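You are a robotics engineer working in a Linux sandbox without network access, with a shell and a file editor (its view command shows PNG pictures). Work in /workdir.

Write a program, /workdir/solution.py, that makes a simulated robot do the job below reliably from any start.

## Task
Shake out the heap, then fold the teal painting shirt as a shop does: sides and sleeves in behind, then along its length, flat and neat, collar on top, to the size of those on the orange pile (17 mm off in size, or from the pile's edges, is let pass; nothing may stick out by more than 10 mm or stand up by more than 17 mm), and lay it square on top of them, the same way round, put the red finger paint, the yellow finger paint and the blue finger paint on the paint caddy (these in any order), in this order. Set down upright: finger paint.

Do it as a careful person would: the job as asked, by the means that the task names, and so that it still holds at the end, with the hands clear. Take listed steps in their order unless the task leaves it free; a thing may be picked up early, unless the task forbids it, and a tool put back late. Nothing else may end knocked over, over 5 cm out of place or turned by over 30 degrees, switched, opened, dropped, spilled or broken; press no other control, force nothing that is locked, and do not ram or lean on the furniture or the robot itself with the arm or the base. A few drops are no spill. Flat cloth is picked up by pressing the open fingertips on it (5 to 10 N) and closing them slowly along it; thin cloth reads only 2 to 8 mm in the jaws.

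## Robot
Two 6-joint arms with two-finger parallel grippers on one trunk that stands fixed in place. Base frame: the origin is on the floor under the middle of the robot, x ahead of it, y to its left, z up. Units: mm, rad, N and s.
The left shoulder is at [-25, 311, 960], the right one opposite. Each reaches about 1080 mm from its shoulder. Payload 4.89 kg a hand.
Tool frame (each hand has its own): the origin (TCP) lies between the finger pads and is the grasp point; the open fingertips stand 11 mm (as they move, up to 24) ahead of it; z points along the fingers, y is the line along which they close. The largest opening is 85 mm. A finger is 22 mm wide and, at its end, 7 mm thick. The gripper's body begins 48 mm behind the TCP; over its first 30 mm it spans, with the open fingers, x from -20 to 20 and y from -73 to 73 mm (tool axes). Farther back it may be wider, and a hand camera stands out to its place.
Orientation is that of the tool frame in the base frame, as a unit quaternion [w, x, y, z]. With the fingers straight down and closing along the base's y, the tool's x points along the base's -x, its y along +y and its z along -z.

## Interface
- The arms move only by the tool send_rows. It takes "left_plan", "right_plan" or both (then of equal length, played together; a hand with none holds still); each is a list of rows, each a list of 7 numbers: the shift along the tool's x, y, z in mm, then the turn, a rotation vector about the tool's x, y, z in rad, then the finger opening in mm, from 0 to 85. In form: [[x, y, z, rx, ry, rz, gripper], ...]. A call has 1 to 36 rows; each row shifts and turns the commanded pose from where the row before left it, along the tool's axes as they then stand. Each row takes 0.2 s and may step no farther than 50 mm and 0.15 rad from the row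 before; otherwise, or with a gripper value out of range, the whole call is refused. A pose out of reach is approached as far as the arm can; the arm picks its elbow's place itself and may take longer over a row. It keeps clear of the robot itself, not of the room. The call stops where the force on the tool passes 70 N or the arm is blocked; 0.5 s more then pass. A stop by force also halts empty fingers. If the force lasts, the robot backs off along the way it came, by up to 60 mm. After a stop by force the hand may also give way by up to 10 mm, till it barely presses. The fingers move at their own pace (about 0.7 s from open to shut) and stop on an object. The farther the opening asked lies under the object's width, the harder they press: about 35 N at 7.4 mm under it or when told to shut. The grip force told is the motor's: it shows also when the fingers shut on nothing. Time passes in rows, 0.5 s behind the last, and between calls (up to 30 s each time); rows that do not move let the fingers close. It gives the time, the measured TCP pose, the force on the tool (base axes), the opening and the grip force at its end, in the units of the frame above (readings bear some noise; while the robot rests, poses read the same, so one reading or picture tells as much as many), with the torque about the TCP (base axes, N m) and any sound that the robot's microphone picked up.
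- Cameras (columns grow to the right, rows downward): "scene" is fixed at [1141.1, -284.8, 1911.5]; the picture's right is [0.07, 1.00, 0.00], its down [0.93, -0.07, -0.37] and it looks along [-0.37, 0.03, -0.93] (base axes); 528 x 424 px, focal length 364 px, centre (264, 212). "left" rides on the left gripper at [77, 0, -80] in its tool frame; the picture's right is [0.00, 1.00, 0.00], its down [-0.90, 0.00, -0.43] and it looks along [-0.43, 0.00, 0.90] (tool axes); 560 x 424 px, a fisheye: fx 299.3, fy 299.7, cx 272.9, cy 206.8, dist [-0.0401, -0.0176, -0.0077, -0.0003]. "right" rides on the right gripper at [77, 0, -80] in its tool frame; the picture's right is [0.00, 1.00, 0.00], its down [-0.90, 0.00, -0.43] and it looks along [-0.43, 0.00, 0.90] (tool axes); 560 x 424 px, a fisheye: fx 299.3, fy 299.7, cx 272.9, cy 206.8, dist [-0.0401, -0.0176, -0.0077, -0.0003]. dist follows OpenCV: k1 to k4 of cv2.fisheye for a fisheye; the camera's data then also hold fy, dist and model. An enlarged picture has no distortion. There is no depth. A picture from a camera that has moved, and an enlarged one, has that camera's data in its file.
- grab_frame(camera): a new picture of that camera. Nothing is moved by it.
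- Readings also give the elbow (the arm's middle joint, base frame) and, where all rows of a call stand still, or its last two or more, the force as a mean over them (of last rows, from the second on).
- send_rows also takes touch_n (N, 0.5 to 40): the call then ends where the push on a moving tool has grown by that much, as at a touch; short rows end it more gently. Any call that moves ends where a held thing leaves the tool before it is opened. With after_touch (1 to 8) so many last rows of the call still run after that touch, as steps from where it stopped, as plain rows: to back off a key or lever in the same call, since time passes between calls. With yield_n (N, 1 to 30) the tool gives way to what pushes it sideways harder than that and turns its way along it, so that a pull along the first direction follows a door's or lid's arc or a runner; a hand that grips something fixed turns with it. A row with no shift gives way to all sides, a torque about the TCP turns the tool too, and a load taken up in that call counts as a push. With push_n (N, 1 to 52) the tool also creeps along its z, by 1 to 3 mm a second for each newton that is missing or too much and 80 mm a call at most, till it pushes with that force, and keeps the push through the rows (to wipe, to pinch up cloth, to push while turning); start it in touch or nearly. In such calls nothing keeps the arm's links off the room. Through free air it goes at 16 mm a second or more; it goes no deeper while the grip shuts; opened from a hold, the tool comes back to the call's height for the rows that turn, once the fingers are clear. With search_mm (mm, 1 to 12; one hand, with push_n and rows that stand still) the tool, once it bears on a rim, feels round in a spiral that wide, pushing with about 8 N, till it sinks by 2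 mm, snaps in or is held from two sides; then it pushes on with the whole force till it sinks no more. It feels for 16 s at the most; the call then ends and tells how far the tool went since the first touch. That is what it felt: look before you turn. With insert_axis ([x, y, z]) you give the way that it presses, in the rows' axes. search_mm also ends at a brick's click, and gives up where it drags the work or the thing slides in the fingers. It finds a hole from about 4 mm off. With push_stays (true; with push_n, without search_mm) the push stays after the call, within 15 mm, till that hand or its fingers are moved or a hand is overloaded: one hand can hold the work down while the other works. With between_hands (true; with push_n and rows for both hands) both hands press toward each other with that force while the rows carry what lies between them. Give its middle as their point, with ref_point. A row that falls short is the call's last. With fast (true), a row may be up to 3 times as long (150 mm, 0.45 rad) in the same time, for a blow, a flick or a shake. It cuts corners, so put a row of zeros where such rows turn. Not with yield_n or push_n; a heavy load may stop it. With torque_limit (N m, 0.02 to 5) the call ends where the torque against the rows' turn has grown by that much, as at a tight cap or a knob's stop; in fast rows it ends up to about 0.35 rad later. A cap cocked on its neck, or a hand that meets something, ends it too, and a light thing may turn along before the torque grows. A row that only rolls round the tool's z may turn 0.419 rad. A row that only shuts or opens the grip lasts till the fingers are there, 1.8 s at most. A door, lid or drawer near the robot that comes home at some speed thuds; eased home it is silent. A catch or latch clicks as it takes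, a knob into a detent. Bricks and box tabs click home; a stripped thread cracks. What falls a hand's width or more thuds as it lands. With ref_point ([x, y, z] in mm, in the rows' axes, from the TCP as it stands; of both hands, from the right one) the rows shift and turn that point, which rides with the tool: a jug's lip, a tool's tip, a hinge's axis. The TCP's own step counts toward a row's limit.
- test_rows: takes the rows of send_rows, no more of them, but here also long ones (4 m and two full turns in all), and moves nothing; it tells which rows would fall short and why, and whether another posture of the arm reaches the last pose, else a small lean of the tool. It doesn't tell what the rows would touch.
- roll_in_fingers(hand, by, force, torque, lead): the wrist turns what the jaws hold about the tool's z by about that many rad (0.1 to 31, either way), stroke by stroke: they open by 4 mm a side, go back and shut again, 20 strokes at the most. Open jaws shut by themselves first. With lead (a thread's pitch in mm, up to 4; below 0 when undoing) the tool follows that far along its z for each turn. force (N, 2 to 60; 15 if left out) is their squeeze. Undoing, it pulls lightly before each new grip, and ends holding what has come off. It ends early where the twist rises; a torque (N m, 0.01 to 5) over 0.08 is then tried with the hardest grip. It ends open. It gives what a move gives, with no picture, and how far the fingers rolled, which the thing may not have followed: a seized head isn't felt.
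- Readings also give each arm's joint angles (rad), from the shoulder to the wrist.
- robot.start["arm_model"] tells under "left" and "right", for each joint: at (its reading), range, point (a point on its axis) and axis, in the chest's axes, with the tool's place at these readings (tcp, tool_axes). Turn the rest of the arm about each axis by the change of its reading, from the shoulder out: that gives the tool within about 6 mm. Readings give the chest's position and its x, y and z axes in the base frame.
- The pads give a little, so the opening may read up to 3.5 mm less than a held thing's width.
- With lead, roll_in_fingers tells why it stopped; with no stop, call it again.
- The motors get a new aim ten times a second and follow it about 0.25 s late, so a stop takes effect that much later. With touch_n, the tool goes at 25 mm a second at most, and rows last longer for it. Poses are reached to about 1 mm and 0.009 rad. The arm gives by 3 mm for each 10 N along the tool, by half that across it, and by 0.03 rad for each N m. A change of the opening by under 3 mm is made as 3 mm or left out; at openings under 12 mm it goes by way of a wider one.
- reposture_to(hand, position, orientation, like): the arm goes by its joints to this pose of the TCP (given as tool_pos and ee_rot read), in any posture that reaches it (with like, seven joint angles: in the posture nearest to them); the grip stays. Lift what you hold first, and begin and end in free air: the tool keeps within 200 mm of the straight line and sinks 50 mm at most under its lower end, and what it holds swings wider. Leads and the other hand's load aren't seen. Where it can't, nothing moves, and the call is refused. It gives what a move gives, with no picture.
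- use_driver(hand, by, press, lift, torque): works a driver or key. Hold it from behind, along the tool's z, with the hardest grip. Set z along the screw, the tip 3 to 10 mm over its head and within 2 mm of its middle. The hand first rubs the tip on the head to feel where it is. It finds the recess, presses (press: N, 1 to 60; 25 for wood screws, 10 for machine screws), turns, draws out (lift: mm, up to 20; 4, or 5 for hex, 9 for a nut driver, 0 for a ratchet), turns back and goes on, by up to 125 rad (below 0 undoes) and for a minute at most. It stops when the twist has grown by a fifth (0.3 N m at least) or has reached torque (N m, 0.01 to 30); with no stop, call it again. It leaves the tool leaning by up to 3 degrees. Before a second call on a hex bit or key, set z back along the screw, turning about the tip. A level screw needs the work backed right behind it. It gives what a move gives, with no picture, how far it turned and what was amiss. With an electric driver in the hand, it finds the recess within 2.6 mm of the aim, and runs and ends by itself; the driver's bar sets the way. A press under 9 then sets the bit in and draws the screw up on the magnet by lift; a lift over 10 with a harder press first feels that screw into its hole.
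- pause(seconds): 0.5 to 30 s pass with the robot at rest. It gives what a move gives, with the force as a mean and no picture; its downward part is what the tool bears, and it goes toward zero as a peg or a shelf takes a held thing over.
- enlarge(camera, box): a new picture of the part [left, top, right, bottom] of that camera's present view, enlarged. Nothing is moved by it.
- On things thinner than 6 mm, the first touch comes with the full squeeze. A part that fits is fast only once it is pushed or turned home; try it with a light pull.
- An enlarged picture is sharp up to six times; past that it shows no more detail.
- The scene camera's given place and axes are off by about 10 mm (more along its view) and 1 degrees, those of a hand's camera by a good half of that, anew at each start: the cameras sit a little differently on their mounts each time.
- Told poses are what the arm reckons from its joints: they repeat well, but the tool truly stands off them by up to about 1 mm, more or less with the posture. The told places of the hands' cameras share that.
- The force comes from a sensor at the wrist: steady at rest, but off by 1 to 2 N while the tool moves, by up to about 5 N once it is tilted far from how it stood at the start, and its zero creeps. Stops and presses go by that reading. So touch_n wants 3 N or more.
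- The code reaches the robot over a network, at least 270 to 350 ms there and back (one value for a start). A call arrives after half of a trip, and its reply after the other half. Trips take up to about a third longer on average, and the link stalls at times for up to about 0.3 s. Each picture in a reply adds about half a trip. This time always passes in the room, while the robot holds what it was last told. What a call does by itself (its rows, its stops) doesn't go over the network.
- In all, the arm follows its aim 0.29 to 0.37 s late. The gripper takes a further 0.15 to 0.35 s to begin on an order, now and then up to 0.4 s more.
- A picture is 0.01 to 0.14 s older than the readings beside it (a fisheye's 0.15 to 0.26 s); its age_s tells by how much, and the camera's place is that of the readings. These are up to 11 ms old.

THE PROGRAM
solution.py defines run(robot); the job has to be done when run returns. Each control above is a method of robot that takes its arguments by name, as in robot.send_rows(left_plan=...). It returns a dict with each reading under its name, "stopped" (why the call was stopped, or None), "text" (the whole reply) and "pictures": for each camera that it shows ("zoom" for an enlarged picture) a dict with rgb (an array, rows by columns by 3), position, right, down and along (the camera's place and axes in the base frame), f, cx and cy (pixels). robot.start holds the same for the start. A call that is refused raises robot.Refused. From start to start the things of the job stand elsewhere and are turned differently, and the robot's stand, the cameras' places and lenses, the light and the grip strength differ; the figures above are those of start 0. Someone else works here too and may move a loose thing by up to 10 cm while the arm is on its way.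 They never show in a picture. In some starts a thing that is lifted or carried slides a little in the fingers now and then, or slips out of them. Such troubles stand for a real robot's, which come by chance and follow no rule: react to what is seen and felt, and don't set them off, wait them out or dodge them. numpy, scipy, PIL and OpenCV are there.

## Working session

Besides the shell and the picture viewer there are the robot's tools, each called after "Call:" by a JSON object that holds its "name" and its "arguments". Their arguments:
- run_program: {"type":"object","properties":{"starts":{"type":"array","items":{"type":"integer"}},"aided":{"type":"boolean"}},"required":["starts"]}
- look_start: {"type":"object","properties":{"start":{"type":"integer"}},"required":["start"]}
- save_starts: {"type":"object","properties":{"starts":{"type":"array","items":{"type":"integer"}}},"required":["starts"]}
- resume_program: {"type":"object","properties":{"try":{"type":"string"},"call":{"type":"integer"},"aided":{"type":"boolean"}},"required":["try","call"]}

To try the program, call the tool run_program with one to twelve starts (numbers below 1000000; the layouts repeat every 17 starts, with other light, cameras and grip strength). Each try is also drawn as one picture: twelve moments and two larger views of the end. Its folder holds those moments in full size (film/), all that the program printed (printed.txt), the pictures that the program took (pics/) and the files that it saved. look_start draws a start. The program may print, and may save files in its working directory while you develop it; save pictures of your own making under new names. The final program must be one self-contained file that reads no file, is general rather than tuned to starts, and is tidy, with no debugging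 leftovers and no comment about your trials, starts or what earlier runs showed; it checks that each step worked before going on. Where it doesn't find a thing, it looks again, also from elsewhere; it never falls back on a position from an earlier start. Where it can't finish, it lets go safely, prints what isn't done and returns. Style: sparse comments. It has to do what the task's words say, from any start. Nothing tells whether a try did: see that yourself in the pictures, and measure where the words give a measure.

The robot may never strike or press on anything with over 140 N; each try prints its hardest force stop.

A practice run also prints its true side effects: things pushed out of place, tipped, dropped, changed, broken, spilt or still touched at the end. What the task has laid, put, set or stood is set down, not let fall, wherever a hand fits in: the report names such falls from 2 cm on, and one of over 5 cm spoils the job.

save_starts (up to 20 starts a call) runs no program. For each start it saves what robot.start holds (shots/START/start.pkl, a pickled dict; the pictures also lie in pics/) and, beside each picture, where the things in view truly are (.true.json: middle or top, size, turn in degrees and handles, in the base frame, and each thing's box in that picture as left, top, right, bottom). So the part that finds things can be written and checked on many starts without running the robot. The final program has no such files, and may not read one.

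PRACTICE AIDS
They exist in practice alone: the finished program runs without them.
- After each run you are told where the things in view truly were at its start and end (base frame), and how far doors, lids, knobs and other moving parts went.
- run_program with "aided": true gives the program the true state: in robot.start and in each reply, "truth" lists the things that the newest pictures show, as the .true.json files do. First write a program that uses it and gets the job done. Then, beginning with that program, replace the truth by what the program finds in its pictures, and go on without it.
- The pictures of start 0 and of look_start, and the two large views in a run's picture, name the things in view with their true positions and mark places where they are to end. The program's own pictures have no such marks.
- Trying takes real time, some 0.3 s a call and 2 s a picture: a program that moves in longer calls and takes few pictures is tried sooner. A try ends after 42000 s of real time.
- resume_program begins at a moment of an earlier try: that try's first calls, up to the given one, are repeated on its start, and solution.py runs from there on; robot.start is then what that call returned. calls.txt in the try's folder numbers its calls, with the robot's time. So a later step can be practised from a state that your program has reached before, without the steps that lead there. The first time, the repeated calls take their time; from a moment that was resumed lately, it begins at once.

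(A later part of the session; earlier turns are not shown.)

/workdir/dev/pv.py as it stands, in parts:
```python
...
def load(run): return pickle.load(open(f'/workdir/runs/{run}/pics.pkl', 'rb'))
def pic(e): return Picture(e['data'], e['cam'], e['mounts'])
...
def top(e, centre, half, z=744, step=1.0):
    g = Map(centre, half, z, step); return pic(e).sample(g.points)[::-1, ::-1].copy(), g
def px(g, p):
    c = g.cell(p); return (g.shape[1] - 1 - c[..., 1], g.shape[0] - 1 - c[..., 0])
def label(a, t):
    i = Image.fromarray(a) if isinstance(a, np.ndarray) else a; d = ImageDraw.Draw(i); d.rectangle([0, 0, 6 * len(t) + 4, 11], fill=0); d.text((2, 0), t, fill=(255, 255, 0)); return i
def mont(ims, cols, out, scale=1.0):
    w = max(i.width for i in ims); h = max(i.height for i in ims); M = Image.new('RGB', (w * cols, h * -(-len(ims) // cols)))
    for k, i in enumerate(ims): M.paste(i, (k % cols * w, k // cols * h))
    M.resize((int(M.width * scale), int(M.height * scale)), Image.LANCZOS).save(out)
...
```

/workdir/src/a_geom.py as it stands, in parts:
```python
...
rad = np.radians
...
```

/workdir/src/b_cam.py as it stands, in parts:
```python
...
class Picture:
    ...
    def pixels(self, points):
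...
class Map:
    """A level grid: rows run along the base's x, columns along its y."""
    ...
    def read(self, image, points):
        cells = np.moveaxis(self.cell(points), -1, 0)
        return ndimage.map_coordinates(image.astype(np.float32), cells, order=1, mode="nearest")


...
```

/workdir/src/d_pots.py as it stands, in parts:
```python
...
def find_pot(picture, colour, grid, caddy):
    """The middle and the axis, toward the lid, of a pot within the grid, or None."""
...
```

View /workdir/pics/st.png

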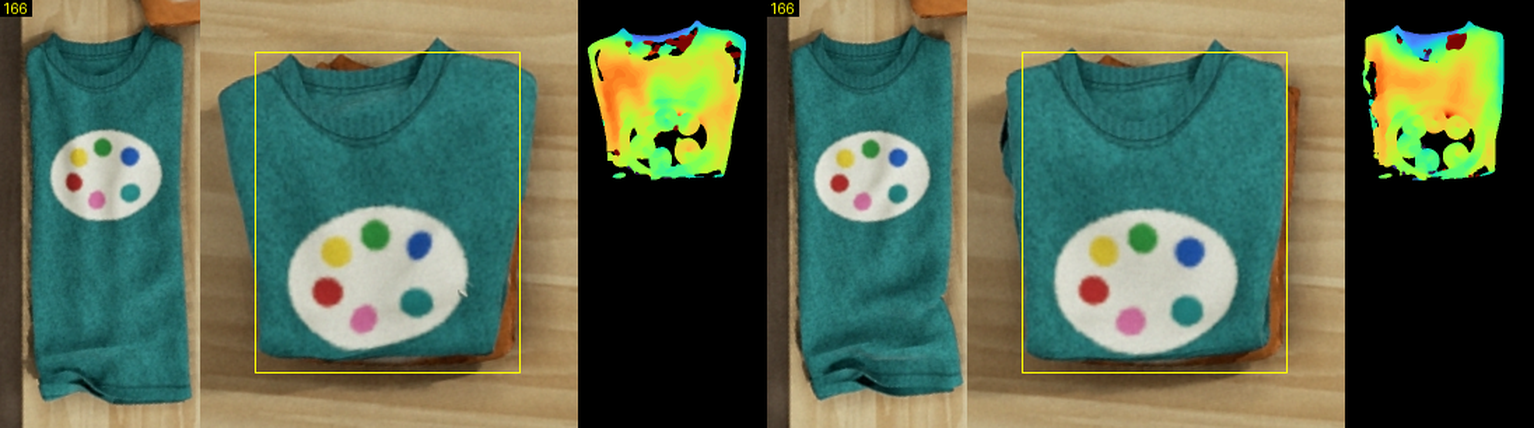

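```bash
cd /workdir; python3 dev/hm.py 23 strip3d; python3 - <<'E'
exec(open('/workdir/dev/pv.py').read())
E = load('027_start166'); e = [e for e in E if e['tag'] == 'strip' and e['cam'] == 'right'][0]
a = Image.fromarray(e['data']['rgb']).crop((240, 10, 440, 270)).rotate(90, expand=True).resize((780, 600), Image.LANCZOS)
b = Image.open('/workdir/pics/st.png'); M = Image.new('RGB', (a.width + b.width, max(a.height, b.height))); M.paste(b, (0, 0)); M.paste(a, (b.width, 0)); M.save('/workdir/pics/st.png')
E
```

```text
023_start104 strip3d top 771.0 pct 10/50/90/99 [749. 755. 761. 778.] x -228..199 y -90..94
```

View /workdir/pics/st.png

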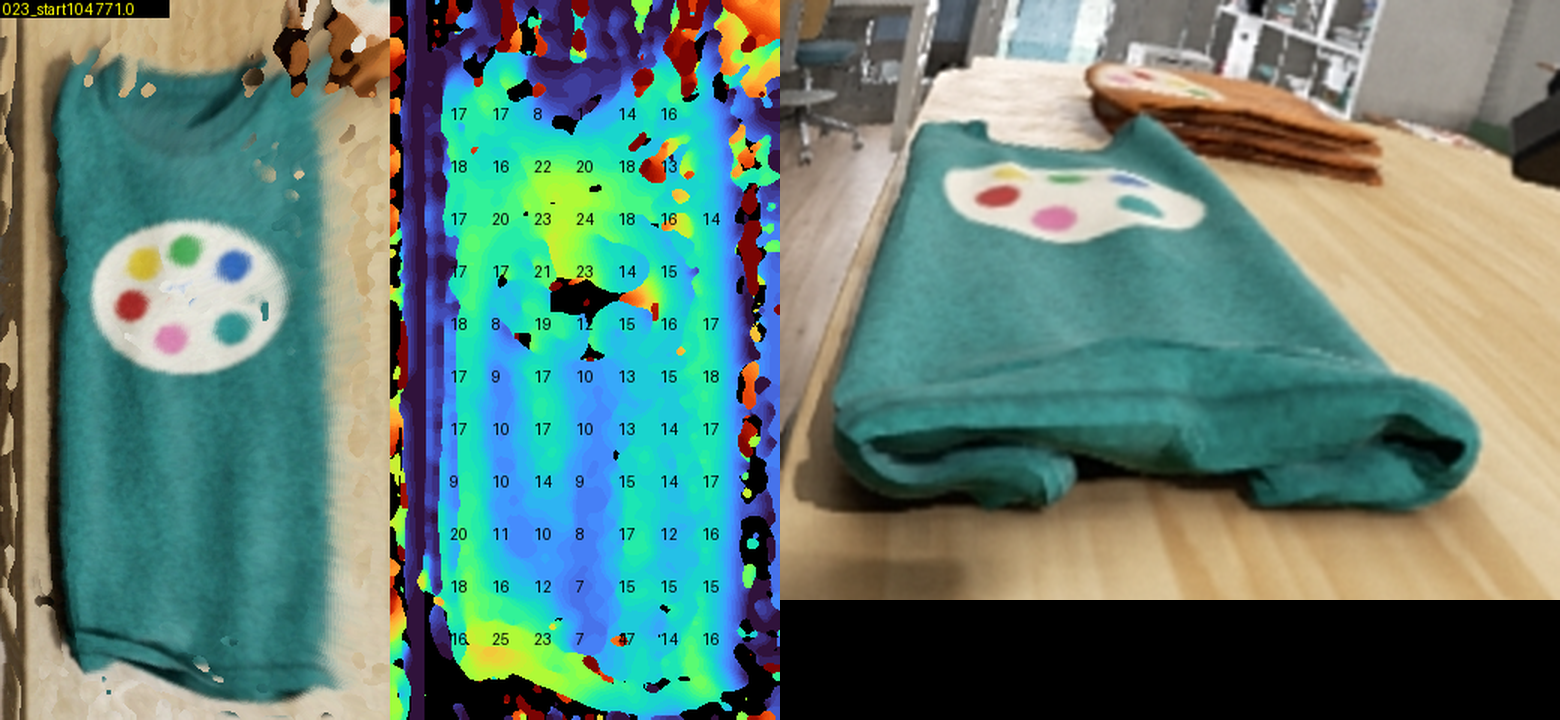

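```bash
cd /workdir
cat > /tmp/t.py <<'E'
exec(open('/workdir/dev/pv.py').read())
E = load('026_start158'); e = [e for e in E if e['tag'] == 'pick'][-1]
caddy = (np.array([935, -865, 776.]), rad(111))
print(find_pot(pic(e), 'yellow', Map([776, -861], 130, 795, 3.0), caddy), [t for t in e['truth'] if t['name'] == 'finger paint'])
ims = [label(e['data']['rgb'].copy(), '158')]
E = load('026_start156')
e = [e for e in E if e['tag'] == 'fold_sides' and e['zoom']][0]; a, g = top(e, [800, -330], [212, 280]); im = label(a, '156'); d = ImageDraw.Draw(im)
for p in ([719, -358], [918, -366]): x, y = px(g, np.array(p)); d.ellipse([x-3, y-3, x+3, y+3], fill='red')
ims.append(im)
e = [e for e in E if e['tag'] == 'fold_sides' and not e['zoom']][0]; c = pic(e).pixels([590, -400, 1000]); ims.append(Image.fromarray(e['data']['rgb']).crop((c[0]-93, c[1]-70, c[0]+93, c[1]+70)).resize((560, 424), Image.LANCZOS))
mont(ims, 3, '/workdir/pics/st.png')
E
python3 /tmp/t.py
```

```text
(array([ 775.00328758, -865.90842689,  772.09581824]), array([4.55248655e-03, 4.60667471e-04, 9.99989531e-01])) [{'name': 'finger paint', 'centre': [776.0, -796.0, 772.0], 'size': [42.0, 42.0, 52.0], 'yaw': -80.0, 'tilt': 0, 'foot_top_z': [746.0, 798.0]}, {'name': 'finger paint', 'centre': [773.0, -866.0, 772.0], 'size': [42.0, 42.0, 52.0], 'yaw': -163.0, 'tilt': 0, 'foot_top_z': [746.0, 798.0]}, {'name': 'finger paint', 'centre': [972.0, -891.0, 775.0], 'size': [42.0, 42.0, 52.0], 'yaw': -82.0, 'tilt': 5, 'foot_top_z': [746.0, 803.0]}]
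```

View /workdir/pics/st.png

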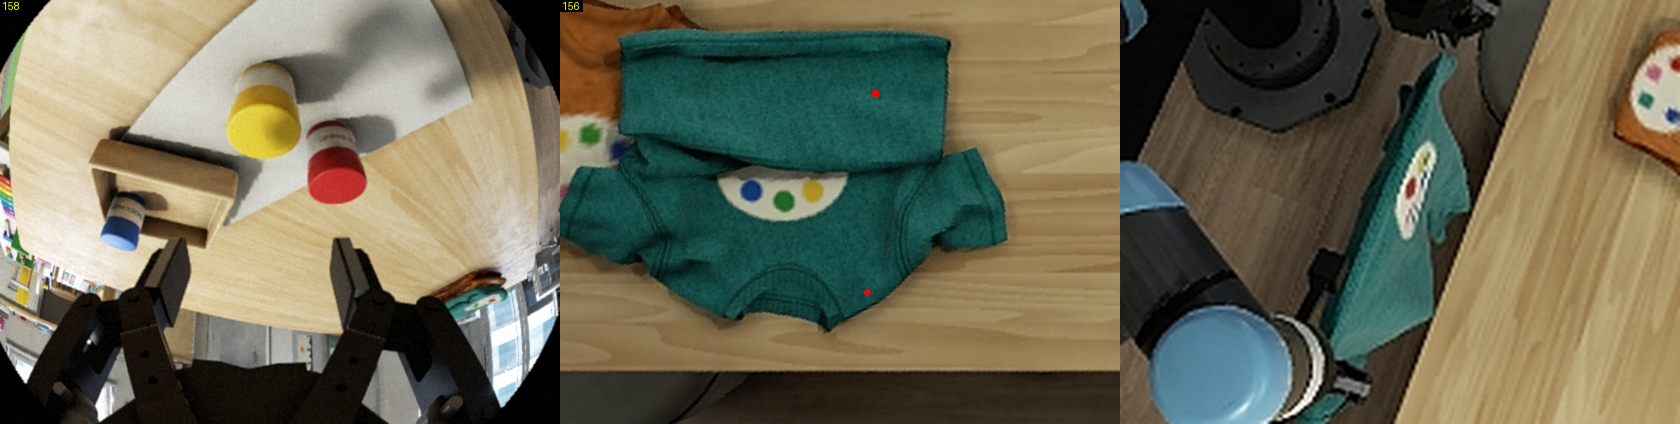

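```bash
cd /workdir; wc -l src/* dev/*.py; cat dev/mk.sh; cat dev/d.sh; cat dev/e15.py; cat dev/dbg.py
```

```text
   138 src/a_geom.py
   172 src/b_cam.py
   132 src/c_rig.py
   160 src/d_find.py
   103 src/d_pots.py
    62 src/d_table.py
   173 src/e_hands.py
   189 src/f_shirt.py
   175 src/g_paints.py
     8 dev/all.py
    38 dev/an.py
    16 dev/arms.py
    71 dev/dbg.py
    25 dev/dry.py
     9 dev/dryr.py
    14 dev/e1.py
    23 dev/e10.py
    19 dev/e11.py
    19 dev/e12.py
    34 dev/e13.py
    45 dev/e14.py
    29 dev/e15.py
    18 dev/e2.py
    40 dev/e3.py
    27 dev/e4.py
    20 dev/e5.py
    27 dev/e6.py
    60 dev/e7.py
     6 dev/e8.py
     6 dev/e9.py
    14 dev/fl.py
    32 dev/hm.py
    32 dev/hook.py
    18 dev/kin.py
    14 dev/la.py
   108 dev/lib0.py
    16 dev/mid.py
    10 dev/mont.py
    11 dev/op.py
    10 dev/p1.py
    19 dev/pf.py
     9 dev/pk.py
    17 dev/pk2.py
    20 dev/pv.py
     5 dev/r166.py
    14 dev/room.py
     7 dev/rs.py
    13 dev/side.py
    16 dev/stages.py
     6 dev/starts.py
     4 dev/sub.py
    27 dev/tcal.py
     8 dev/tcuff.py
    18 dev/top.py
    22 dev/tpile.py
    13 dev/tpot.py
    18 dev/tspots.py
    30 dev/x1.py
    34 dev/x2.py
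    60 dev/x3.py
    93 dev/x4.py
    50 dev/x5.py
     8 dev/x6.py
    13 dev/zl.py
  2647 total
#!/bin/bash
cd /workdir; cat src/[a-y]_*.py dev/dbg.py "$@" > solution.py; python3 -c "compile(open('solution.py').read(),'s','exec')"
cd /workdir; python3 dev/dry.py ${1:-all} 2>&1 | tr '\n' ' ' | sed 's/# /\n/g; s/GRASP//g; s/all in//g; s/SPARE/\n   SPARE/g'
STEPS = 'hang_by_cuff take_free_cuff shake_and_spread turn_over fold_sides fold_onto_pile'.split()
traced(Table, 'survey'); traced(Shirt, *STEPS, 'find_free_cuff'); traced(Paints, 'pick', 'set_down', 'follow_caddy')
_ps = Paints.survey
def _s(self):
    TAG[0] = 'psurvey'; _ps(self); log('pots', {c: (I(p), round(np.degrees(np.arccos(min(1, a[2]))))) for c, (p, a) in self.pots.items()}, 'caddy', I(self.caddy[0]), round(np.degrees(self.caddy[1])))
Paints.survey = _s
_hold = Hands.check_hold
def _ch(self, hands=HANDS):
    if TAG[0] in STEPS[2:] and self.rig.told['left'][0][2] > 950: self.rig.picture('scene')
    _hold(self, hands)
Hands.check_hold = _ch
_carry = Hands.carry
def _c(h, keys, calm=1, pose=None):
    if pose and calm == 1: log('  ahead', round((keys[1][:3] - h.table.pile) @ heading(h.table.facing)), 'pitch', keys[1][5])
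    return _carry(h, keys, calm, pose)
Hands.carry = _c
PAINT = (5, 11, 0)
def run(robot):
    rig = Rig(robot); t = Table(rig); s = Shirt(rig, t)
    try:
        t.survey(); log('edge', t.edge, 'right', round(t.right), 'pile', I(t.pile), round(np.degrees(t.facing), 1))
        for name in STEPS: getattr(s, name)()
        TAG[0] = 'end'; t.look(t.pile, 200); stereo(s, 'packet3d', t.pile + 30 * UP)
    except Trouble as e:
        log('TROUBLE', e); TAG[0] = 'trouble'; rig.picture('scene'); dump(); return
    try:
        if layout_of(robot) in PAINT: Paints(rig, t).put_away()
    except Trouble as e: log('TROUBLE', e); TAG[0] = 'trouble'; rig.picture('scene')
    finally: dump()
import time, pickle
def log(*a):
    with open('log.txt', 'a') as f: print(*a, file=f)
def I(v): return [int(round(x)) for x in v]
def shirt_of(reply):
    for t in reply.get('truth', []):
        if 'teal' in t['name']: return t
PICS = []; TAG = ['']
_call = Rig.call
def _logged(s, name, **k):
    t = time.time(); o = _call(s, name, **k); l = s.reading; s.n = getattr(s, 'n', 0) + 1
    T = shirt_of(o); extra = ''
    if T:
        if T['own_corners'] != getattr(s, 'truth', {}).get('own_corners'): extra = ' T' + ''.join(str(I(c)) for c in T['own_corners'] + [T['neck']]).replace(' ', '') + f" {T['lies_open']} {T['top_z']:.0f}"
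        s.truth = T
    for cam, d in (o.get('pictures') or {}).items():
        PICS.append(dict(tag=TAG[0], n=s.n, cam='scene' if cam == 'zoom' else cam, zoom=cam == 'zoom', data=d, truth=o.get('truth'), mounts=s.mounts, told=dict(s.told), edge=getattr(s, 'edge', None)))
    if name not in ('grab_frame', 'enlarge') or extra:
        log(f"{s.n} {name[:4]} r{time.time()-t:.0f} t={o.get('time')} {(o.get('stopped') or '')[:70]}" + ''.join(
        f"|{h[0]}{I(l[h+'_tool_pos'])}F{I(l[h+'_force'])}o{l[h+'_opening']}".replace(' ', '') for h in HANDS if h + '_plan' in k or k.get('hand') == h) + extra)
    return o
Rig.call = _logged
_play = Rig.play
def _checked(rig, *paths, **k):
    n = max(len(p.rows) for p in paths); P = {h: [rig.told[h]] * n for h in HANDS}
    for p in paths:
        P[p.hand] = [r[:2] for r in p.wait(n - len(p.rows)).rows]
        m, i = min((spare(p.hand, r[0], r[1]), i) for i, r in enumerate(p.rows)); q, left = joints(p.hand, *p.rows[i][:2])
        if m < 1: log('   SPARE', TAG[0], p.hand, i, '/', len(p.rows), round(m), I(p.rows[i][0]), q.round(2), round(left))
    g, i = min((elbow_room(a, b), i) for i, (a, b) in enumerate(zip(P['left'], P['right'])))
    if g < 0: log('   SPARE gap', TAG[0], round(g), i, '/', n, I(P['left'][i][0]), I(P['right'][i][0]))
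    ok = _play(rig, *paths, **k)
    if not ok and not rig.reading['stopped']:
        log('   SHORT', TAG[0], [I(p.p) for p in paths])
        for p in paths:
            a, A = rig.told[p.hand]; log('     q', rig.reading[p.hand + '_joint angles'], 'want', joints(p.hand, p.p, p.R)[0].round(2), 'left', turn_of(A.T @ p.R).round(2))
            try: log('     ', rig.robot.test_rows(**{p.hand + '_plan': [[float(v) for v in (*(A.T @ (p.p - a)), *turn_of(A.T @ p.R), p.grip)]]})['text'][:400].replace('\n', ' '))
            except Exception as e: log('     ', str(e)[:100])
    return ok
Rig.play = _checked
def traced(cls, *names):
    for name in names:
        def f(self, *a, _f=getattr(cls, name), _n=name, **k):
            old = TAG[0]; TAG[0] = _n; log('==', _n)
            try: r = _f(self, *a, **k)
            finally: TAG[0] = old
            if r is not None: log('  ->', _n, *([np.round(x, 1).tolist() if isinstance(x, (np.ndarray, float)) else x for x in r] if isinstance(r, (tuple, list)) else [r]))
            return r
        setattr(cls, name, f)
_hover = Hands.hover
def _hov(self, spots, z, opening):
    log('  spots', *[(h, I(P), 'az', round(np.degrees(azimuth(R[:, 1])) - 90), 'tilt', round(np.degrees(np.arccos(-R[2, 2] * .99999)))) for h, (P, R) in spots.items()]); return _hover(self, spots, z, opening)
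Hands.hover = _hov
def dump(): pickle.dump(PICS, open('pics.pkl', 'wb'))
HEAPS = {0: [737, 237], 1: [866, 495], 2: [747, 443], 3: [861, 192], 4: [735, 435], 5: [789, 138], 6: [748, 143], 7: [791, 491], 8: [802, 238], 9: [815, 247], 10: [850, 389], 11: [817, 239], 12: [799, 245], 13: [854, 490], 14: [787, 341], 15: [824, 398], 16: [788, 496]}
def layout_of(robot):
    T = shirt_of(robot.start)
    return min(HEAPS, key=lambda k: np.hypot(*np.subtract(HEAPS[k], T['centre'][:2]))) if T else globals().get('LAYOUT', 0)
def side_view(s):
    rig = s.rig; h = 'right'; best = None
    for az in (90, 80, 70, 60, 50):
        R = aim(s.table.facing + rad(az), rad(78), rad(90)); p = viewing(s.table.pile + 35 * UP, R, 250, (-0.3, 0, 0.954))
        if spare(h, p, R) > 5 and spare(h, p + 120 * UP, R) > 5 and s.hands.headroom(p, R) > 0: break
    else: return
    s.go(rig.path(h).to(p + 120 * UP, R, 85).to(p).wait(2)); rig.picture(h)
def stereo(s, tag, c, h='left', d=230):
    old = TAG[0]; TAG[0] = tag; rig = s.rig; az = outward(h, c)
    for off, tilt in ((0, 25), (0, 5), (35, 28), (-35, 28)):
        R = aim(az + rad(off), rad(tilt)); p = viewing(c, R, d, (-0.2, 0, 0.98))
        if spare(h, p, R) > 3: s.go(rig.path(h).to(p, R, 85).wait(2)); rig.picture(h)
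    TAG[0] = old
```

```bash
cd /workdir; cat src/f_shirt.py
```

```text
# ---------------------------------------------------------------- the shirt

WIDTH, FOLD_LINE = 325.0, 92.0
HOOK = np.array([580.0, 20.0, 1340.0])


class Shirt:
    """Shakes the shirt out, folds it and lays it on the pile."""

    hem_inset, stroke, inset, splay = 62, 0, 44, 0.0

    def __init__(self, rig, table):
        self.rig, self.table, self.hands = rig, table, Hands(rig, table)
        self.go, self.carry = rig.go, self.hands.carry

    def look(self):
        for _ in range(2):
            picture, grid = self.table.look([self.table.edge + 190, self.table.right - 170], [260, 350])
            mask = shirt_mask(picture, grid)
            if mask is not None:
                return mask, grid
        raise Trouble("the shirt is not where it was laid")

    def hang_by_cuff(self):
        """A cuff lies open at the heap's right end."""
        rig = self.rig
        grid = Map([820, 150], [280, 600], TABLE + 20, 2.0)
        mask = shirt_mask(rig.picture("scene"), grid)
        if mask is None:
            raise Trouble("the teal shirt was not found")
        heap = at(grid.place(middle(mask)), TABLE)
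        picture, grid = self.table.look(heap, 220, TABLE + 2)
        R = aim(rad(20), rad(10))
        self.go(rig.path("left").to(viewing(heap + [20, -50, 0], R, 300), R, 85).wait(2), self.scan_path(62))
        mask = footprint([picture, rig.picture("left")], grid)
        if mask is None:
            raise Trouble("the teal shirt was not found")
        rim = outline(mask, grid)
        corner = rim[np.argmax(rim @ heading(rad(-72)))]
        inward = unit(grid.place(middle(mask)) - corner)
        P, az = corner + 19 * inward, azimuth(inward) - np.pi / 2
        spots = {"left": (P, self.hands.stances("left", P, TABLE, az)[0][1])}
        self.hands.hover(spots, TABLE, 32)
        self.hands.pinch(spots, TABLE - 1, 2.0, 7)
        above = at(P, 1000) - [20, 0, 0]
        path = rig.path("left").to(above, lean_to_reach("left", above, aim(az))).to([660, 180, 1260], aim(az, rad(20)), step=40)
        self.go(calmed(path.to(HOOK, aim(rad(20), rad(15)), step=30), 6).wait(4))

    def scan_path(self, degrees):
        R = aim(rad(degrees), rad(60))
        return self.rig.path("right").to(viewing(HOOK - 480 * UP, R, 290, (-0.43, 0, 0.9)), R, 85).wait(2)

    def find_free_cuff(self):
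        """Two ends hang lowest: a corner of the hem, and the free cuff on the side away from the neck."""
        pictures = []
        for degrees in (62, 88, 114, 140):
            self.go(self.scan_path(degrees))
            pictures.append(self.rig.picture("right"))
        p, R = self.rig.told["left"]
        ends = hanging_ends(pictures, p - 480 * UP)
        if ends is None:
            raise Trouble("the shirt does not hang from the hand")
        gap = ends[0] - ends[1]
        return ends if np.cos(azimuth(gap) - azimuth(-R[:, 0]) + rad(75)) + gap[2] / 30 > 0 else ends[::-1]

    def take_free_cuff(self):
        rig = self.rig
        for _ in range(4):
            cuff, hem = self.find_free_cuff()
            for az in sorted(rad(np.arange(50, 141, 5)), key=lambda az: abs(wrap(az - azimuth(hem - cuff)))):
                R = aim(az, rad(65))
                p = cuff + 20 * UP - 8 * R[:, 2]
                if min(spare("right", p - back * R[:, 2], R) for back in (0, 55, 110)) > 10:
                    break
            self.go(rig.path("right").to(p - 110 * R[:, 2], R, 78).to(p, step=30))
            rig.play(rig.path("right").to(grip=0))
            if rig.opening("right") > 2:
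                break
            self.go(rig.path("right").jaws(78).to(p - 110 * R[:, 2]))
        self.hands.check_hold()

    def shake_and_spread(self):
        """Holding both cuffs, draws the shirt over the table's edge: it lies face down, hem near."""
        y = max(self.table.right - 185, -375)

        def over(x, height, rows):
            return hold([self.table.edge + x, y, TABLE + height], 0, 410, rows, yaws=(80, 90))

        paths = self.rig.paths()
        for path in paths:
            path.to(*self.hands.pose(over(-70, 380, 0), path.hand), rows=20)
        self.go(*(calmed(path, 3) for path in paths))
        self.hands.check_hold()
        shake = [over(-70, height, 1) for height in (380, 440, 440, 330, 330, 440, 440, 330, 330, 380, 380)]
        self.go(*self.carry(shake), fast=True)
        self.hands.check_hold()
        keys = [shake[-1], over(-70, 380, 2), over(-60, 130, 7), over(290, 170, 11), over(325, 50, 4)]
        self.hands.release(self.carry(keys), 40, [0, 0, 30])

    def turn_over(self):
        """By the corners of the hem: the shirt then lies face up, collar near, with a pleat across it."""
        edge = self.table.edge
        mask, grid = self.look()
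        rim = outline(mask, grid)
        a, b = (rim[np.argmax(rim @ [-1, 0.8 * side, 0])] for side in (1, -1))
        v = unit(a - b)
        u = np.cross(v, UP)
        self.hands.pinch_both([a + 14 * (u - v), b + 14 * (u + v)], azimuth(u) + rad([-90, 90]), 32, 2.7)
        start = self.hands.held(0)
        span, y = start[4] + 6, max(self.table.right - 180, -330 + 0.9 * (edge - 590))

        def over(x, height, rows):
            return hold([edge + x, y, TABLE + height], 0, span, rows)

        keys = [start, hold(start[:3] + [20, 0, 60], start[3], span, 2), over(90, 290, 6), over(40, 470, 5), over(18, 445, 2)]
        self.go(*self.carry(keys, 5))
        self.hands.check_hold()
        keys = [keys[-1], over(42, 418, 2), over(88, 385, 3), over(160, 310, 4), over(235, 235, 3), over(145, 160, 5),
                over(295, 30, 7), over(322, 8, 2)]
        self.hands.release(self.carry(keys), 40, [15, 0, 0], 35)

    def fold_sides(self):
        """Lifts the shirt by one fold line, so that this side drops behind, and lays it down over the other side."""
        table = self.table
        mask, grid = self.look()
        rim, centre = outline(mask, grid), grid.place(middle(mask))
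        hem, v = side_of(mask, grid, centre, heading(-np.pi / 2), -110, 110)
        u = np.cross(UP, v)
        side = crossing(mask, grid, hem - 55 * u, v)[1] + 55 * u
        left, right = (rim[np.argmax(rim @ (-u + 0.25 * sign * v))] for sign in (-1, 1))
        across = unit(unit(right - left) + v)
        shoulder = crossing(mask, grid, right + (FOLD_LINE - 55) * across, np.cross(UP, across))[0]
        points = [shoulder + 14 * u, side - (WIDTH / 2 - FOLD_LINE) * v - self.hem_inset * u]
        self.hands.pinch_both(points, [azimuth(u)] * 2, 30, 3.0)
        span, yaws = 363.0 - self.hem_inset, (-90, -90)
        x, y = table.rim[table.rim[:, 0] < table.edge + 220, :2].T
        y = (y + 0.7 * np.maximum(0, x - table.edge - 173)).min(initial=table.right + 60) - 46

        def over(x, height, rows, pitch=0.0):
            return hold([table.edge + x, y - span / 2, TABLE + height], 0, span, rows, pitch, yaws=yaws)

        start = self.hands.held(np.pi / 2, yaws=yaws)
        keys = [start, hold(start[:3] + [0, 15, 50], start[3] - 0.1, start[4], 2, splay=0.1, yaws=yaws),
                hold([table.edge + 135, y - 110, TABLE + 200], 0.6, span - 25, 7, yaws=yaws), over(-50, 370, 8)]
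        self.go(*self.carry(keys, 5))
        self.hands.tauten(52)
        self.hands.check_hold()
        span, k = self.hands.held(0)[4] - 3, self.stroke
        keys = [over(-50, 370, 0), over(-45, 205, 6), over(232, 205, 10), over(210, 170, 3, 0.4), over(172, 125, 4, 0.9),
                over(135 - k, 80, 4, 1.3), over(100 - k, 54, 3, 1.3), over(45, 42, 4, 1.15), over(18, 16, 3, 0.95)]
        self.hands.release(self.carry(keys), 14, [-20, 0, 20])

    def fold_onto_pile(self):
        """Lifts the strip by its middle, so that it hangs doubled, and lays it on the pile, collar first."""
        table, opening = self.table, 54
        mask, grid = self.look()
        table.find_pile()
        centre = grid.place(middle(mask))
        sides = [side_of(mask, grid, centre, heading(sign * np.pi / 2), -150, 150) for sign in (1, -1)]
        u = unit(sides[0][1] - sides[1][1])
        v = np.cross(u, UP)
        centre += (((outline(mask, grid) - centre) @ u).max() - 225) * u
        a, b = crossing(mask, grid, centre, v)
        # The right hand reaches a far pile better if it pinches leaning the way it will have to stretch.
        leans = (25, -35) if joints("right", table.pile + [50, -60, 230], aim(table.facing, 1.1))[1] < 0 else (20, -20)
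        self.hands.pinch_both([a + self.inset * v, b - self.inset * v], [azimuth(v)] * 2, opening, 4.8, TABLE, leans)
        start, pose = self.hands.rigid(azimuth(u))
        u = heading(table.facing)

        def over(x, height, rows, pitch):
            return hold(table.pile + x * u + (8 + height) * UP, table.facing, 3, rows, pitch, self.splay)

        def reach(x, pitch):
            return min(spare(hand, *pose(over(x, 228, 0, pitch), hand, False)) for hand in HANDS)

        choices = [(x, pitch) for x in range(108, 20, -4) for pitch in (0.3, 0.5, 0.7, 0.9, 1.1, 1.3)]
        ahead, pitch = max(choices, key=lambda choice: min(2, reach(*choice)))
        # What the hands cannot reach is made up by swinging the hanging ends forward as they come down.
        swing = 1.2 * max(0, 100 - ahead)
        keys = [start, hold(start[:3] + 60 * UP, start[3], 3, 2), hold(start[:3] + [0, 5, 220], start[3] - 0.1, 3, 5, 0, self.splay),
                hold(start[:3] + [40, 150, 300], 0.4, 3, 9, 0.15, self.splay), over(ahead - swing - 15, 255, 9, pitch),
                over(ahead - swing, 238, 2, pitch)]
        self.go(*(path.wait(2) for path in self.carry(keys, 4, pose)))
        self.hands.check_hold()
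        keys = [keys[-1], over(ahead, 230, 2, pitch), over(ahead - 3, 196, 1, pitch), over(-10, 108, 6, max(0.7, pitch)),
                over(-71, 40, 4, 1.0), over(-94, 14, 3, 1.0)]
        self.hands.release(self.carry(keys, 1, pose), 20, -34 * u + 18 * UP)
```

```bash
cd /workdir; cat src/g_paints.py; cat src/e_hands.py
```

```text
# ---------------------------------------------------------------- the paints

CARRY = TABLE + 140


def hand_points(opening):
    """Points on the fingers and the body of a hand, in its tool frame."""
    fingers = [[x, side * (opening / 2 + y), z] for side in (1, -1) for x in (-11, 0, 11)
               for y, z in ((0, 22), (8, 22), (9, 0), (14, -15), (28, -35))]
    return np.concatenate([fingers, BODY, [[x, y, -48] for x in (-22, 22) for y in (-30, 0, 30)]])


class Paints:
    """Stands the pots in the caddy with the right hand."""

    def __init__(self, rig, table):
        self.rig, self.table, self.pots, self.caddy = rig, table, {}, None

    def survey(self):
        """Finds the caddy and the pots from above, and what is missing with the hand's camera."""
        rig, table = self.rig, self.table
        table.clear_view()
        centre = np.array([table.edge + 250, table.right - 640, TABLE])
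        picture, grid = table.look(centre, [310, 330], TABLE + 45, 3.0)
        self.pots, self.caddy = {}, None
        for shift in (100, -100, None):
            self.caddy = self.caddy or find_caddy([picture], centre + [80, 0, 0], 260)
            for colour in PAINT_HUES if self.caddy else ():
                self.pots[colour] = self.pots.get(colour) or find_pot(picture, colour, grid, self.caddy)
            if shift is None or self.caddy and all(self.pots.values()):
                break
            R = aim(outward("right", centre), rad(20), rad(90))
            rig.go(rig.path("right").to(viewing(centre + [0, shift, 0], R, 380, (-0.43, 0, 0.9)), R, 85).wait(2))
            picture = rig.picture("right")
        if not self.caddy:
            raise Trouble("the paint caddy was not found")
        self.pots = {colour: pot for colour, pot in self.pots.items() if pot}

    def missing(self):
        home = [colour for colour, (centre, axis) in self.pots.items() if axis[2] > 0.9 and inside(self.caddy, centre, 20)]
        return [colour for colour in PAINT_HUES if colour not in home]

    def clearance(self, points, held):
        """How near the points come to the table, the caddy and the other pots when they are lowered from above."""
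        gaps = [points[:, 2] - np.where(points[:, 0] > self.table.edge - 8, TABLE + 3, 0)]
        aside = (np.abs((points - self.caddy[0]) @ rz(self.caddy[1]))[:, :2] - CADDY / 2).max(1)
        gaps.append(np.maximum(np.abs(aside + 2) - 2, points[:, 2] - CADDY_RIM + 4))
        for centre, axis in (pot for colour, pot in self.pots.items() if colour != held):
            aside = np.linalg.norm((points - centre)[:, :2], axis=1) - POT_RADIUS - 12 * (axis[2] < 0.5)
            gaps.append(np.maximum(aside, points[:, 2] - centre[2] - POT_HEIGHT / 2))
        return np.min(gaps)

    def holds(self, colour, centre, axis, grasp, opening):
        """Costs and poses for a grasp (tilt, roll, way short of the axis) whose fingertips end at the pot's middle."""
        tilt, roll, short = grasp
        standing, points = axis[2] > 0.7, hand_points(opening)
        Q = np.eye(3) if standing else upright_to(axis)
        lid = centre + POT_HEIGHT / 2 * (axis - Q @ UP) + Q @ UP * (1 + 22 * np.cos(tilt) + 11 * np.sin(tilt))
        found = []
        for az in azimuth(axis) + rad(np.arange(0, 360, 10)):
            p, R = lid - short * Q @ heading(az), Q @ aim(az, tilt, roll)
            reach = min(spare("right", p, R), spare("right", at(p, CARRY), R))
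            room = self.clearance(p + points @ R.T, colour) if reach > 4 and R[2, 2] < -0.4 and abs(self.wrist(p, R)) < 2.8 else 0
            if room > 1.5:
                # Jaws that close along a pot's lean set it straight.
                askew = 60 * abs(axis @ heading(az)) if standing else 60 * abs(R[2, 1])
                found.append((askew - 2 * min(room, 10) - 0.2 * min(reach, 30), p, R))
        return found

    def places(self, colour, grasp, avoid=()):
        """Holds that stand the pot in a free corner of the caddy, the far ones cheaper."""
        others = [centre for name, (centre, _) in self.pots.items() if name != colour] + list(avoid)
        found = []
        for corner in ([29, 27, 0], [29, -27, 0], [-29, 27, 0], [-29, -27, 0]):
            slot = at(self.caddy[0] + rz(self.caddy[1]) @ corner, CADDY_FLOOR + POT_HEIGHT / 2)
            gap = min([54] + [np.linalg.norm((slot - centre)[:2]) for centre in others])
            far = (slot - self.caddy[0]) @ heading(outward("right", slot))
            if gap > 45:
                found += [(cost - 0.3 * far - 2 * gap, p, R) for cost, p, R in self.holds(colour, slot, UP, grasp, 52)]
        return found

    @staticmethod
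    def wrist(p, R):
        return joints("right", p, R)[0][6]

    def plan(self, colour):
        """The grasp and the pose to pick with that also serve best for setting the pot down."""
        plans, short = [], 0.0 if self.pots[colour][1][2] > 0.7 else 10.0
        for grasp in [(rad(tilt), roll, short) for tilt in (0, 10, 20, 30, 40, 50, 60) for roll in (0, np.pi)]:
            places = sorted(self.places(colour, grasp), key=lambda item: item[0])[:12]
            for cost, p, R in self.holds(colour, *self.pots[colour], grasp, 66) if places else ():
                rest = min(more + 3 * abs(self.wrist(p, R) - self.wrist(q, S)) for more, q, S in places)
                plans.append((cost + rest + 8 * grasp[0] + 2 * abs(self.wrist(p, R) - self.wrist(*self.rig.told["right"])), grasp, p, R))
        if not plans:
            raise Trouble(f"the {colour} paint cannot be reached")
        return min(plans, key=lambda item: item[0])[1:]

    def pick(self, colour):
        """Looks again from over the pot, grips its lid and lifts it; gives the grasp, or None where that failed."""
        rig = self.rig
        for _ in range(3):
            grasp, p, R = self.plan(colour)
            if np.linalg.norm(rig.told["right"][0] - at(p, CARRY)) < 15 and rig.told["right"][1][:, 1] @ R[:, 1] > 0.9:
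                break
            rig.go(rig.path("right").to(at(p, CARRY), R, 66).wait(2))
            centre, axis = self.pots[colour]
            pot = find_pot(rig.picture("right"), colour, Map(centre, 130, centre[2] + 20, 3.0), self.caddy)
            if pot is None:
                return None
            if axis[2] > 0.7 < pot[1][2] and np.linalg.norm(pot[0] - centre) < 15:
                pot = pot[0] + POT_HEIGHT / 2 * (pot[1] - axis), axis
            self.pots[colour] = pot
        rig.go(rig.path("right").to(at(p, CARRY), R, 66).to(p + 45 * UP))
        if rig.play(rig.path("right").to(p, step=15), touch_n=8):
            rig.play(rig.path("right").to(grip=37))
        if not self.holding():
            rig.play(rig.path("right").to(grip=66))
        rig.play(rig.path("right").to(at(rig.told["right"][0], CARRY), step=25))
        return grasp if self.holding() else None

    def holding(self):
        return 38 < self.rig.opening("right") < 47

    def set_down(self, colour, grasp):
        """Looks again from over the caddy and lowers the pot until it stands."""
        rig, avoid = self.rig, []
        for _ in range(6):
            here = rig.told["right"]
            places = self.places(colour, grasp, avoid) or self.places(colour, grasp)
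            if not places:
                raise Trouble(f"there is no place for the {colour} paint")
            _, p, R = min(places, key=lambda item: item[0] + 3 * abs(self.wrist(*item[1:]) - self.wrist(*here)))
            if np.linalg.norm(here[0] - at(p, CARRY)) > 15:
                rig.play(rig.path("right").to(at(p, CARRY), R, step=30).wait(2))
                if not self.holding():
                    return
                self.follow_caddy()
                continue
            for inward in (0.0, 0.3):
                spot = p + inward * at(self.caddy[0] - p, 0)
                rig.play(rig.path("right").to(spot + 68 * UP, R))
                rig.play(rig.path("right").to(spot - 8 * UP, step=10), touch_n=4)
                if not self.holding() or rig.told["right"][0][2] < p[2] + 15:
                    rig.play(rig.path("right").to(grip=52))
                    rig.go(rig.path("right").by(40 * UP, step=15).to(at(spot, CARRY)))
                    return
                rig.play(rig.path("right").to(at(spot, CARRY)))
            avoid.append(p)
        raise Trouble(f"the {colour} paint could not be set down")

    def follow_caddy(self):
        old, az = self.caddy
        found = find_caddy([self.table.look(old, 200, CADDY_RIM)[0], self.rig.picture("right")], old, 115)
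        if found:
            spin = rz(wrap(4 * (found[1] - az)) / 4)
            for colour, (centre, axis) in self.pots.items():
                if inside(self.caddy, centre):
                    self.pots[colour] = found[0] + spin @ (centre - old), axis
            self.caddy = found

    def put_away(self):
        self.survey()
        for _ in range(9):
            waiting = [colour for colour in self.missing() if colour in self.pots]
            if not waiting:
                break
            colour = min(waiting, key=lambda name: (self.pots[name][1][2] > 0.7, self.pots[name][0][0]))
            grasp = self.pick(colour)
            if grasp:
                self.set_down(colour, grasp)
            self.survey()
        if self.missing():
            raise Trouble("not on the caddy: " + ", ".join(self.missing()))


# ---------------------------------------------------------------- handling cloth

BODY = np.array([[x, y, -48] for x in (-22, 22) for y in (-60, 60)] + [[0, 0, -20]]
                + [[x, y, -110] for x in (-42, 42) for y in (-42, 42)]
                + [[x, y, z] for x in (60, 98) for y in (-20, 20) for z in (-65, -105)])


def hold(middle, az, span, rows=0, pitch=0.0, splay=0.0, rise=0.0, yaws=(-90, 90)):
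    """Two hands side by side, facing az, reached after some rows; rise lifts the left one."""
    return np.array([*middle, az, span, pitch, splay, rise, *rad(yaws), rows], float)


def lean_to_reach(hand, P, R, margin=30, easing=0.3):
    """The least lean of the tool, to or from its shoulder, that lets the fingertips reach P."""
    axis = np.cross(heading(outward(hand, P)), UP)
    folded = joints(hand, P - 20 * R[:, 2], R)[0][3] > 2.45
    best = -np.inf, R
    for degrees in range(86):
        S = turn(axis * rad(-degrees if folded else degrees)) @ R
        q, left = joints(hand, P - 20 * S[:, 2], S)
        if q[3] < 2.45 if folded else left > margin - easing * degrees:
            return S
        best = max(best, (left, S), key=lambda item: item[0])
    return best[1]


class Hands:
    """Moves of one or both hands with cloth."""

    def __init__(self, rig, table):
        self.rig, self.table, self.go, self.paths = rig, table, rig.go, rig.paths

    def headroom(self, p, R):
        points = p + BODY @ R.T
        return (points[:, 2] - self.table.floor(points)).min() - 4

    def pose(self, key, hand):
        az, span, pitch, splay, rise = key[3:8]
        P = key[:3] + heading(az + np.pi / 2) * SIDE[hand] * span / 2 + UP * rise * (hand == "left")
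        P[2] = max(P[2], self.table.floor(P[None])[0] + 2)
        yaw = key[8 + HANDS.index(hand)]
        R = rz(az) @ turn([0, -pitch, 0]) @ turn([-splay * SIDE[hand], 0, 0]) @ aim(yaw)
        twist = az + yaw - outward(hand, P)
        R = lean_to_reach(hand, P, R @ rz(twist - np.clip(twist, -2.8, 2.8)))
        p = P - 20 * R[:, 2]
        return p + UP * max(0.0, -self.headroom(p, R)), R

    def held(self, az, **options):
        """The present hold, facing about az."""
        A, B = (p + 20 * R[:, 2] for p, R in (self.rig.told[hand] for hand in HANDS))
        return hold(at((A + B) / 2, B[2]), az + wrap(azimuth(B - A) + np.pi / 2 - az),
                    np.linalg.norm((A - B)[:2]), rise=A[2] - B[2], **options)

    def rigid(self, az):
        """The present hold, and poses for holds that keep the hands as they stand to each other; span adds to theirs."""
        held = {hand: (p + 20 * R[:, 2], R) for hand, (p, R) in self.rig.told.items()}
        centre = (held["left"][0] + held["right"][0]) / 2

        def pose(key, hand, lean=True):
            offset = rz(key[3] - az) @ (held[hand][0] - centre)
            P = key[:3] + offset + unit(offset) * key[4] / 2
            R = rz(key[3]) @ turn([0, -key[5], 0]) @ turn([-key[6] * SIDE[hand], 0, 0]) @ rz(-az) @ held[hand][1]
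            if lean and joints(hand, P - 20 * R[:, 2], R)[1] < 2:
                R = lean_to_reach(hand, P, R, 3, 0)
            return P - 20 * R[:, 2], R

        return hold(centre, az, 0), pose

    def carry(self, keys, calm=1, pose=None):
        """Paths through holds. Averaging over one swing of the cloth (calm rows) leaves it hanging still."""
        pose = pose or self.pose
        rows = [a + (b - a) * u for a, b in zip(keys, keys[1:]) for u in np.arange(1, b[-1] + 1) / b[-1]]
        rows = np.array([keys[0]] * (calm - 1) + rows + [keys[-1]] * (calm - 1))
        paths = self.paths()
        for path in paths:
            odd = turn_of(path.R @ pose(keys[0], path.hand)[1].T)
            for i in range(len(rows) - calm + 1):
                p, R = pose(rows[i:i + calm].mean(0), path.hand)
                S = turn(odd * max(0.0, 1 - (i + 1) / 8)) @ R
                path.add(p + 20 * (R[:, 2] - S[:, 2]), S)
        return paths

    def stances(self, hand, P, z, az, lean=0):
        """Tool orientations for a pinch with the jaws across az, the nearest to a lean (degrees) first."""
        found = []
        for off in range(-60, 61, 5):
            if abs(az + rad(off) - outward(hand, P)) > 2.95:
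                continue
            for tilt in range(-50, 66, 5):
                R = aim(az + rad(off), rad(tilt))
                p = touching(P, R, z)
                if min(spare(hand, p, R), spare(hand, p + 45 * UP, R)) > 7 and self.headroom(p, R) > 0:
                    found.append((abs(off) + 0.4 * abs(tilt - lean) + (tilt - lean) ** 2 / 400, R))
        if not found:
            raise Trouble("the shirt is out of reach")
        return sorted(found, key=lambda item: item[0])

    def pair_stance(self, points, z, yaws, leans):
        """Orientations for a pinch with both hands that keep the arms apart."""
        left, right = (self.stances(hand, P, z, yaw, lean) for hand, P, yaw, lean in zip(HANDS, points, yaws, leans))
        pairs = sorted(((a + b, A, B) for a, A in left[:150] for b, B in right[:10]), key=lambda item: item[0])
        rooms = []
        for _, A, B in pairs:
            a, b = touching(points[0], A, z), touching(points[1], B, z)
            rooms.append(min(elbow_room((a + [0, y, 40], A), (b, B)) for y in (0, 60, 120)))
            if rooms[-1] > 8:
                break
        return pairs[np.argmax(rooms)][1:]

    def hover(self, spots, z, opening):
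        paths = {}
        for hand in sorted(spots, reverse=True):
            (P, R), path = spots[hand], self.rig.path(hand)
            over = touching(P, R, z + 40)
            if "right" in paths and P[1] < spots["right"][0][1] + 100:
                aside = over + [0, 170, 0]
                path.to(aside + UP * max(0.0, 15 - self.headroom(aside, R)), R, opening)
                path.wait(len(paths["right"].rows) - len(path.rows) - 3)
            else:
                path.to(over + 45 * UP, R, opening)
            paths[hand] = path.to(over, R, opening)
        self.go(*paths.values())

    def pinch(self, spots, z, least, push=9.5):
        """Presses the hovering fingertips on the cloth and shuts them, again and harder where they catch too little."""
        rig = self.rig
        free = {hand: rig.force(hand)[2] for hand in spots}
        opening = max(rig.grip[hand] for hand in spots)
        self.go(*(rig.path(hand).to(touching(P, R, z + 12), rows=2).to(touching(P, R, z, opening), rows=3).wait(2)
                  for hand, (P, R) in spots.items()))
        hands = list(spots)
        for attempt in range(3):
            # The fingertips advance as they shut, so the hand gives way.
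            back = {hand: (fingertips(30) - fingertips(opening)) * rig.told[hand][1][:, 2] for hand in hands}
            if attempt:
                self.go(*(rig.path(hand).by(back[hand], grip=opening).wait(3) for hand in hands))
            missing = {hand: np.clip(push + 1.5 * attempt - rig.force(hand)[2] + free[hand], -10, 8) for hand in hands}
            if max(abs(n) for n in missing.values()) > 1:
                self.go(*(rig.path(hand).by(-UP * n / 2.3).wait(1) for hand, n in missing.items()))
            if opening > 40:
                self.go(*(rig.path(hand).jaws(opening / 2 + 15).jaws(30, 3, -0.6 * back[hand]).by(-0.4 * back[hand], rows=2)
                          for hand in hands))
            rig.play(*(rig.path(hand).to(grip=0) for hand in hands))
            hands = [hand for hand in hands if rig.opening(hand) < least]
            if not hands:
                break
        self.check_hold(spots)

    def tauten(self, most):
        """Moves the right hand away from the left one until the cloth between them pulls."""
        away = unit(self.rig.told["right"][0] - self.rig.told["left"][0])
        self.rig.play(self.rig.path("right").by(most * away, step=3.5), touch_n=3.5)

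    def check_hold(self, hands=HANDS):
        if min(self.rig.opening(hand) for hand in hands) < 0.8:
            raise Trouble("the shirt slipped from the fingers")

    def release(self, paths, opening, retreat, withdraw=0.0):
        """Opens the fingers at the end of the paths, draws them out of the cloth and clears the view."""
        for path in paths:
            path.jaws(opening, 1).wait(2)
            for shift in (retreat - withdraw * path.R[:, 2], 60 * UP):
                P = path.p + 20 * path.R[:, 2] + shift
                R = lean_to_reach(path.hand, P, path.R)
                path.to(P - 20 * R[:, 2], R, rows=2)
        self.table.clear_view(paths)

    def pinch_both(self, points, yaws, opening, least, z=TABLE - 2.5, leans=(0, 0)):
        spots = dict(zip(HANDS, zip(points, self.pair_stance(points, z, yaws, leans))))
        self.hover(spots, z, opening)
        self.pinch(spots, z, least)
```

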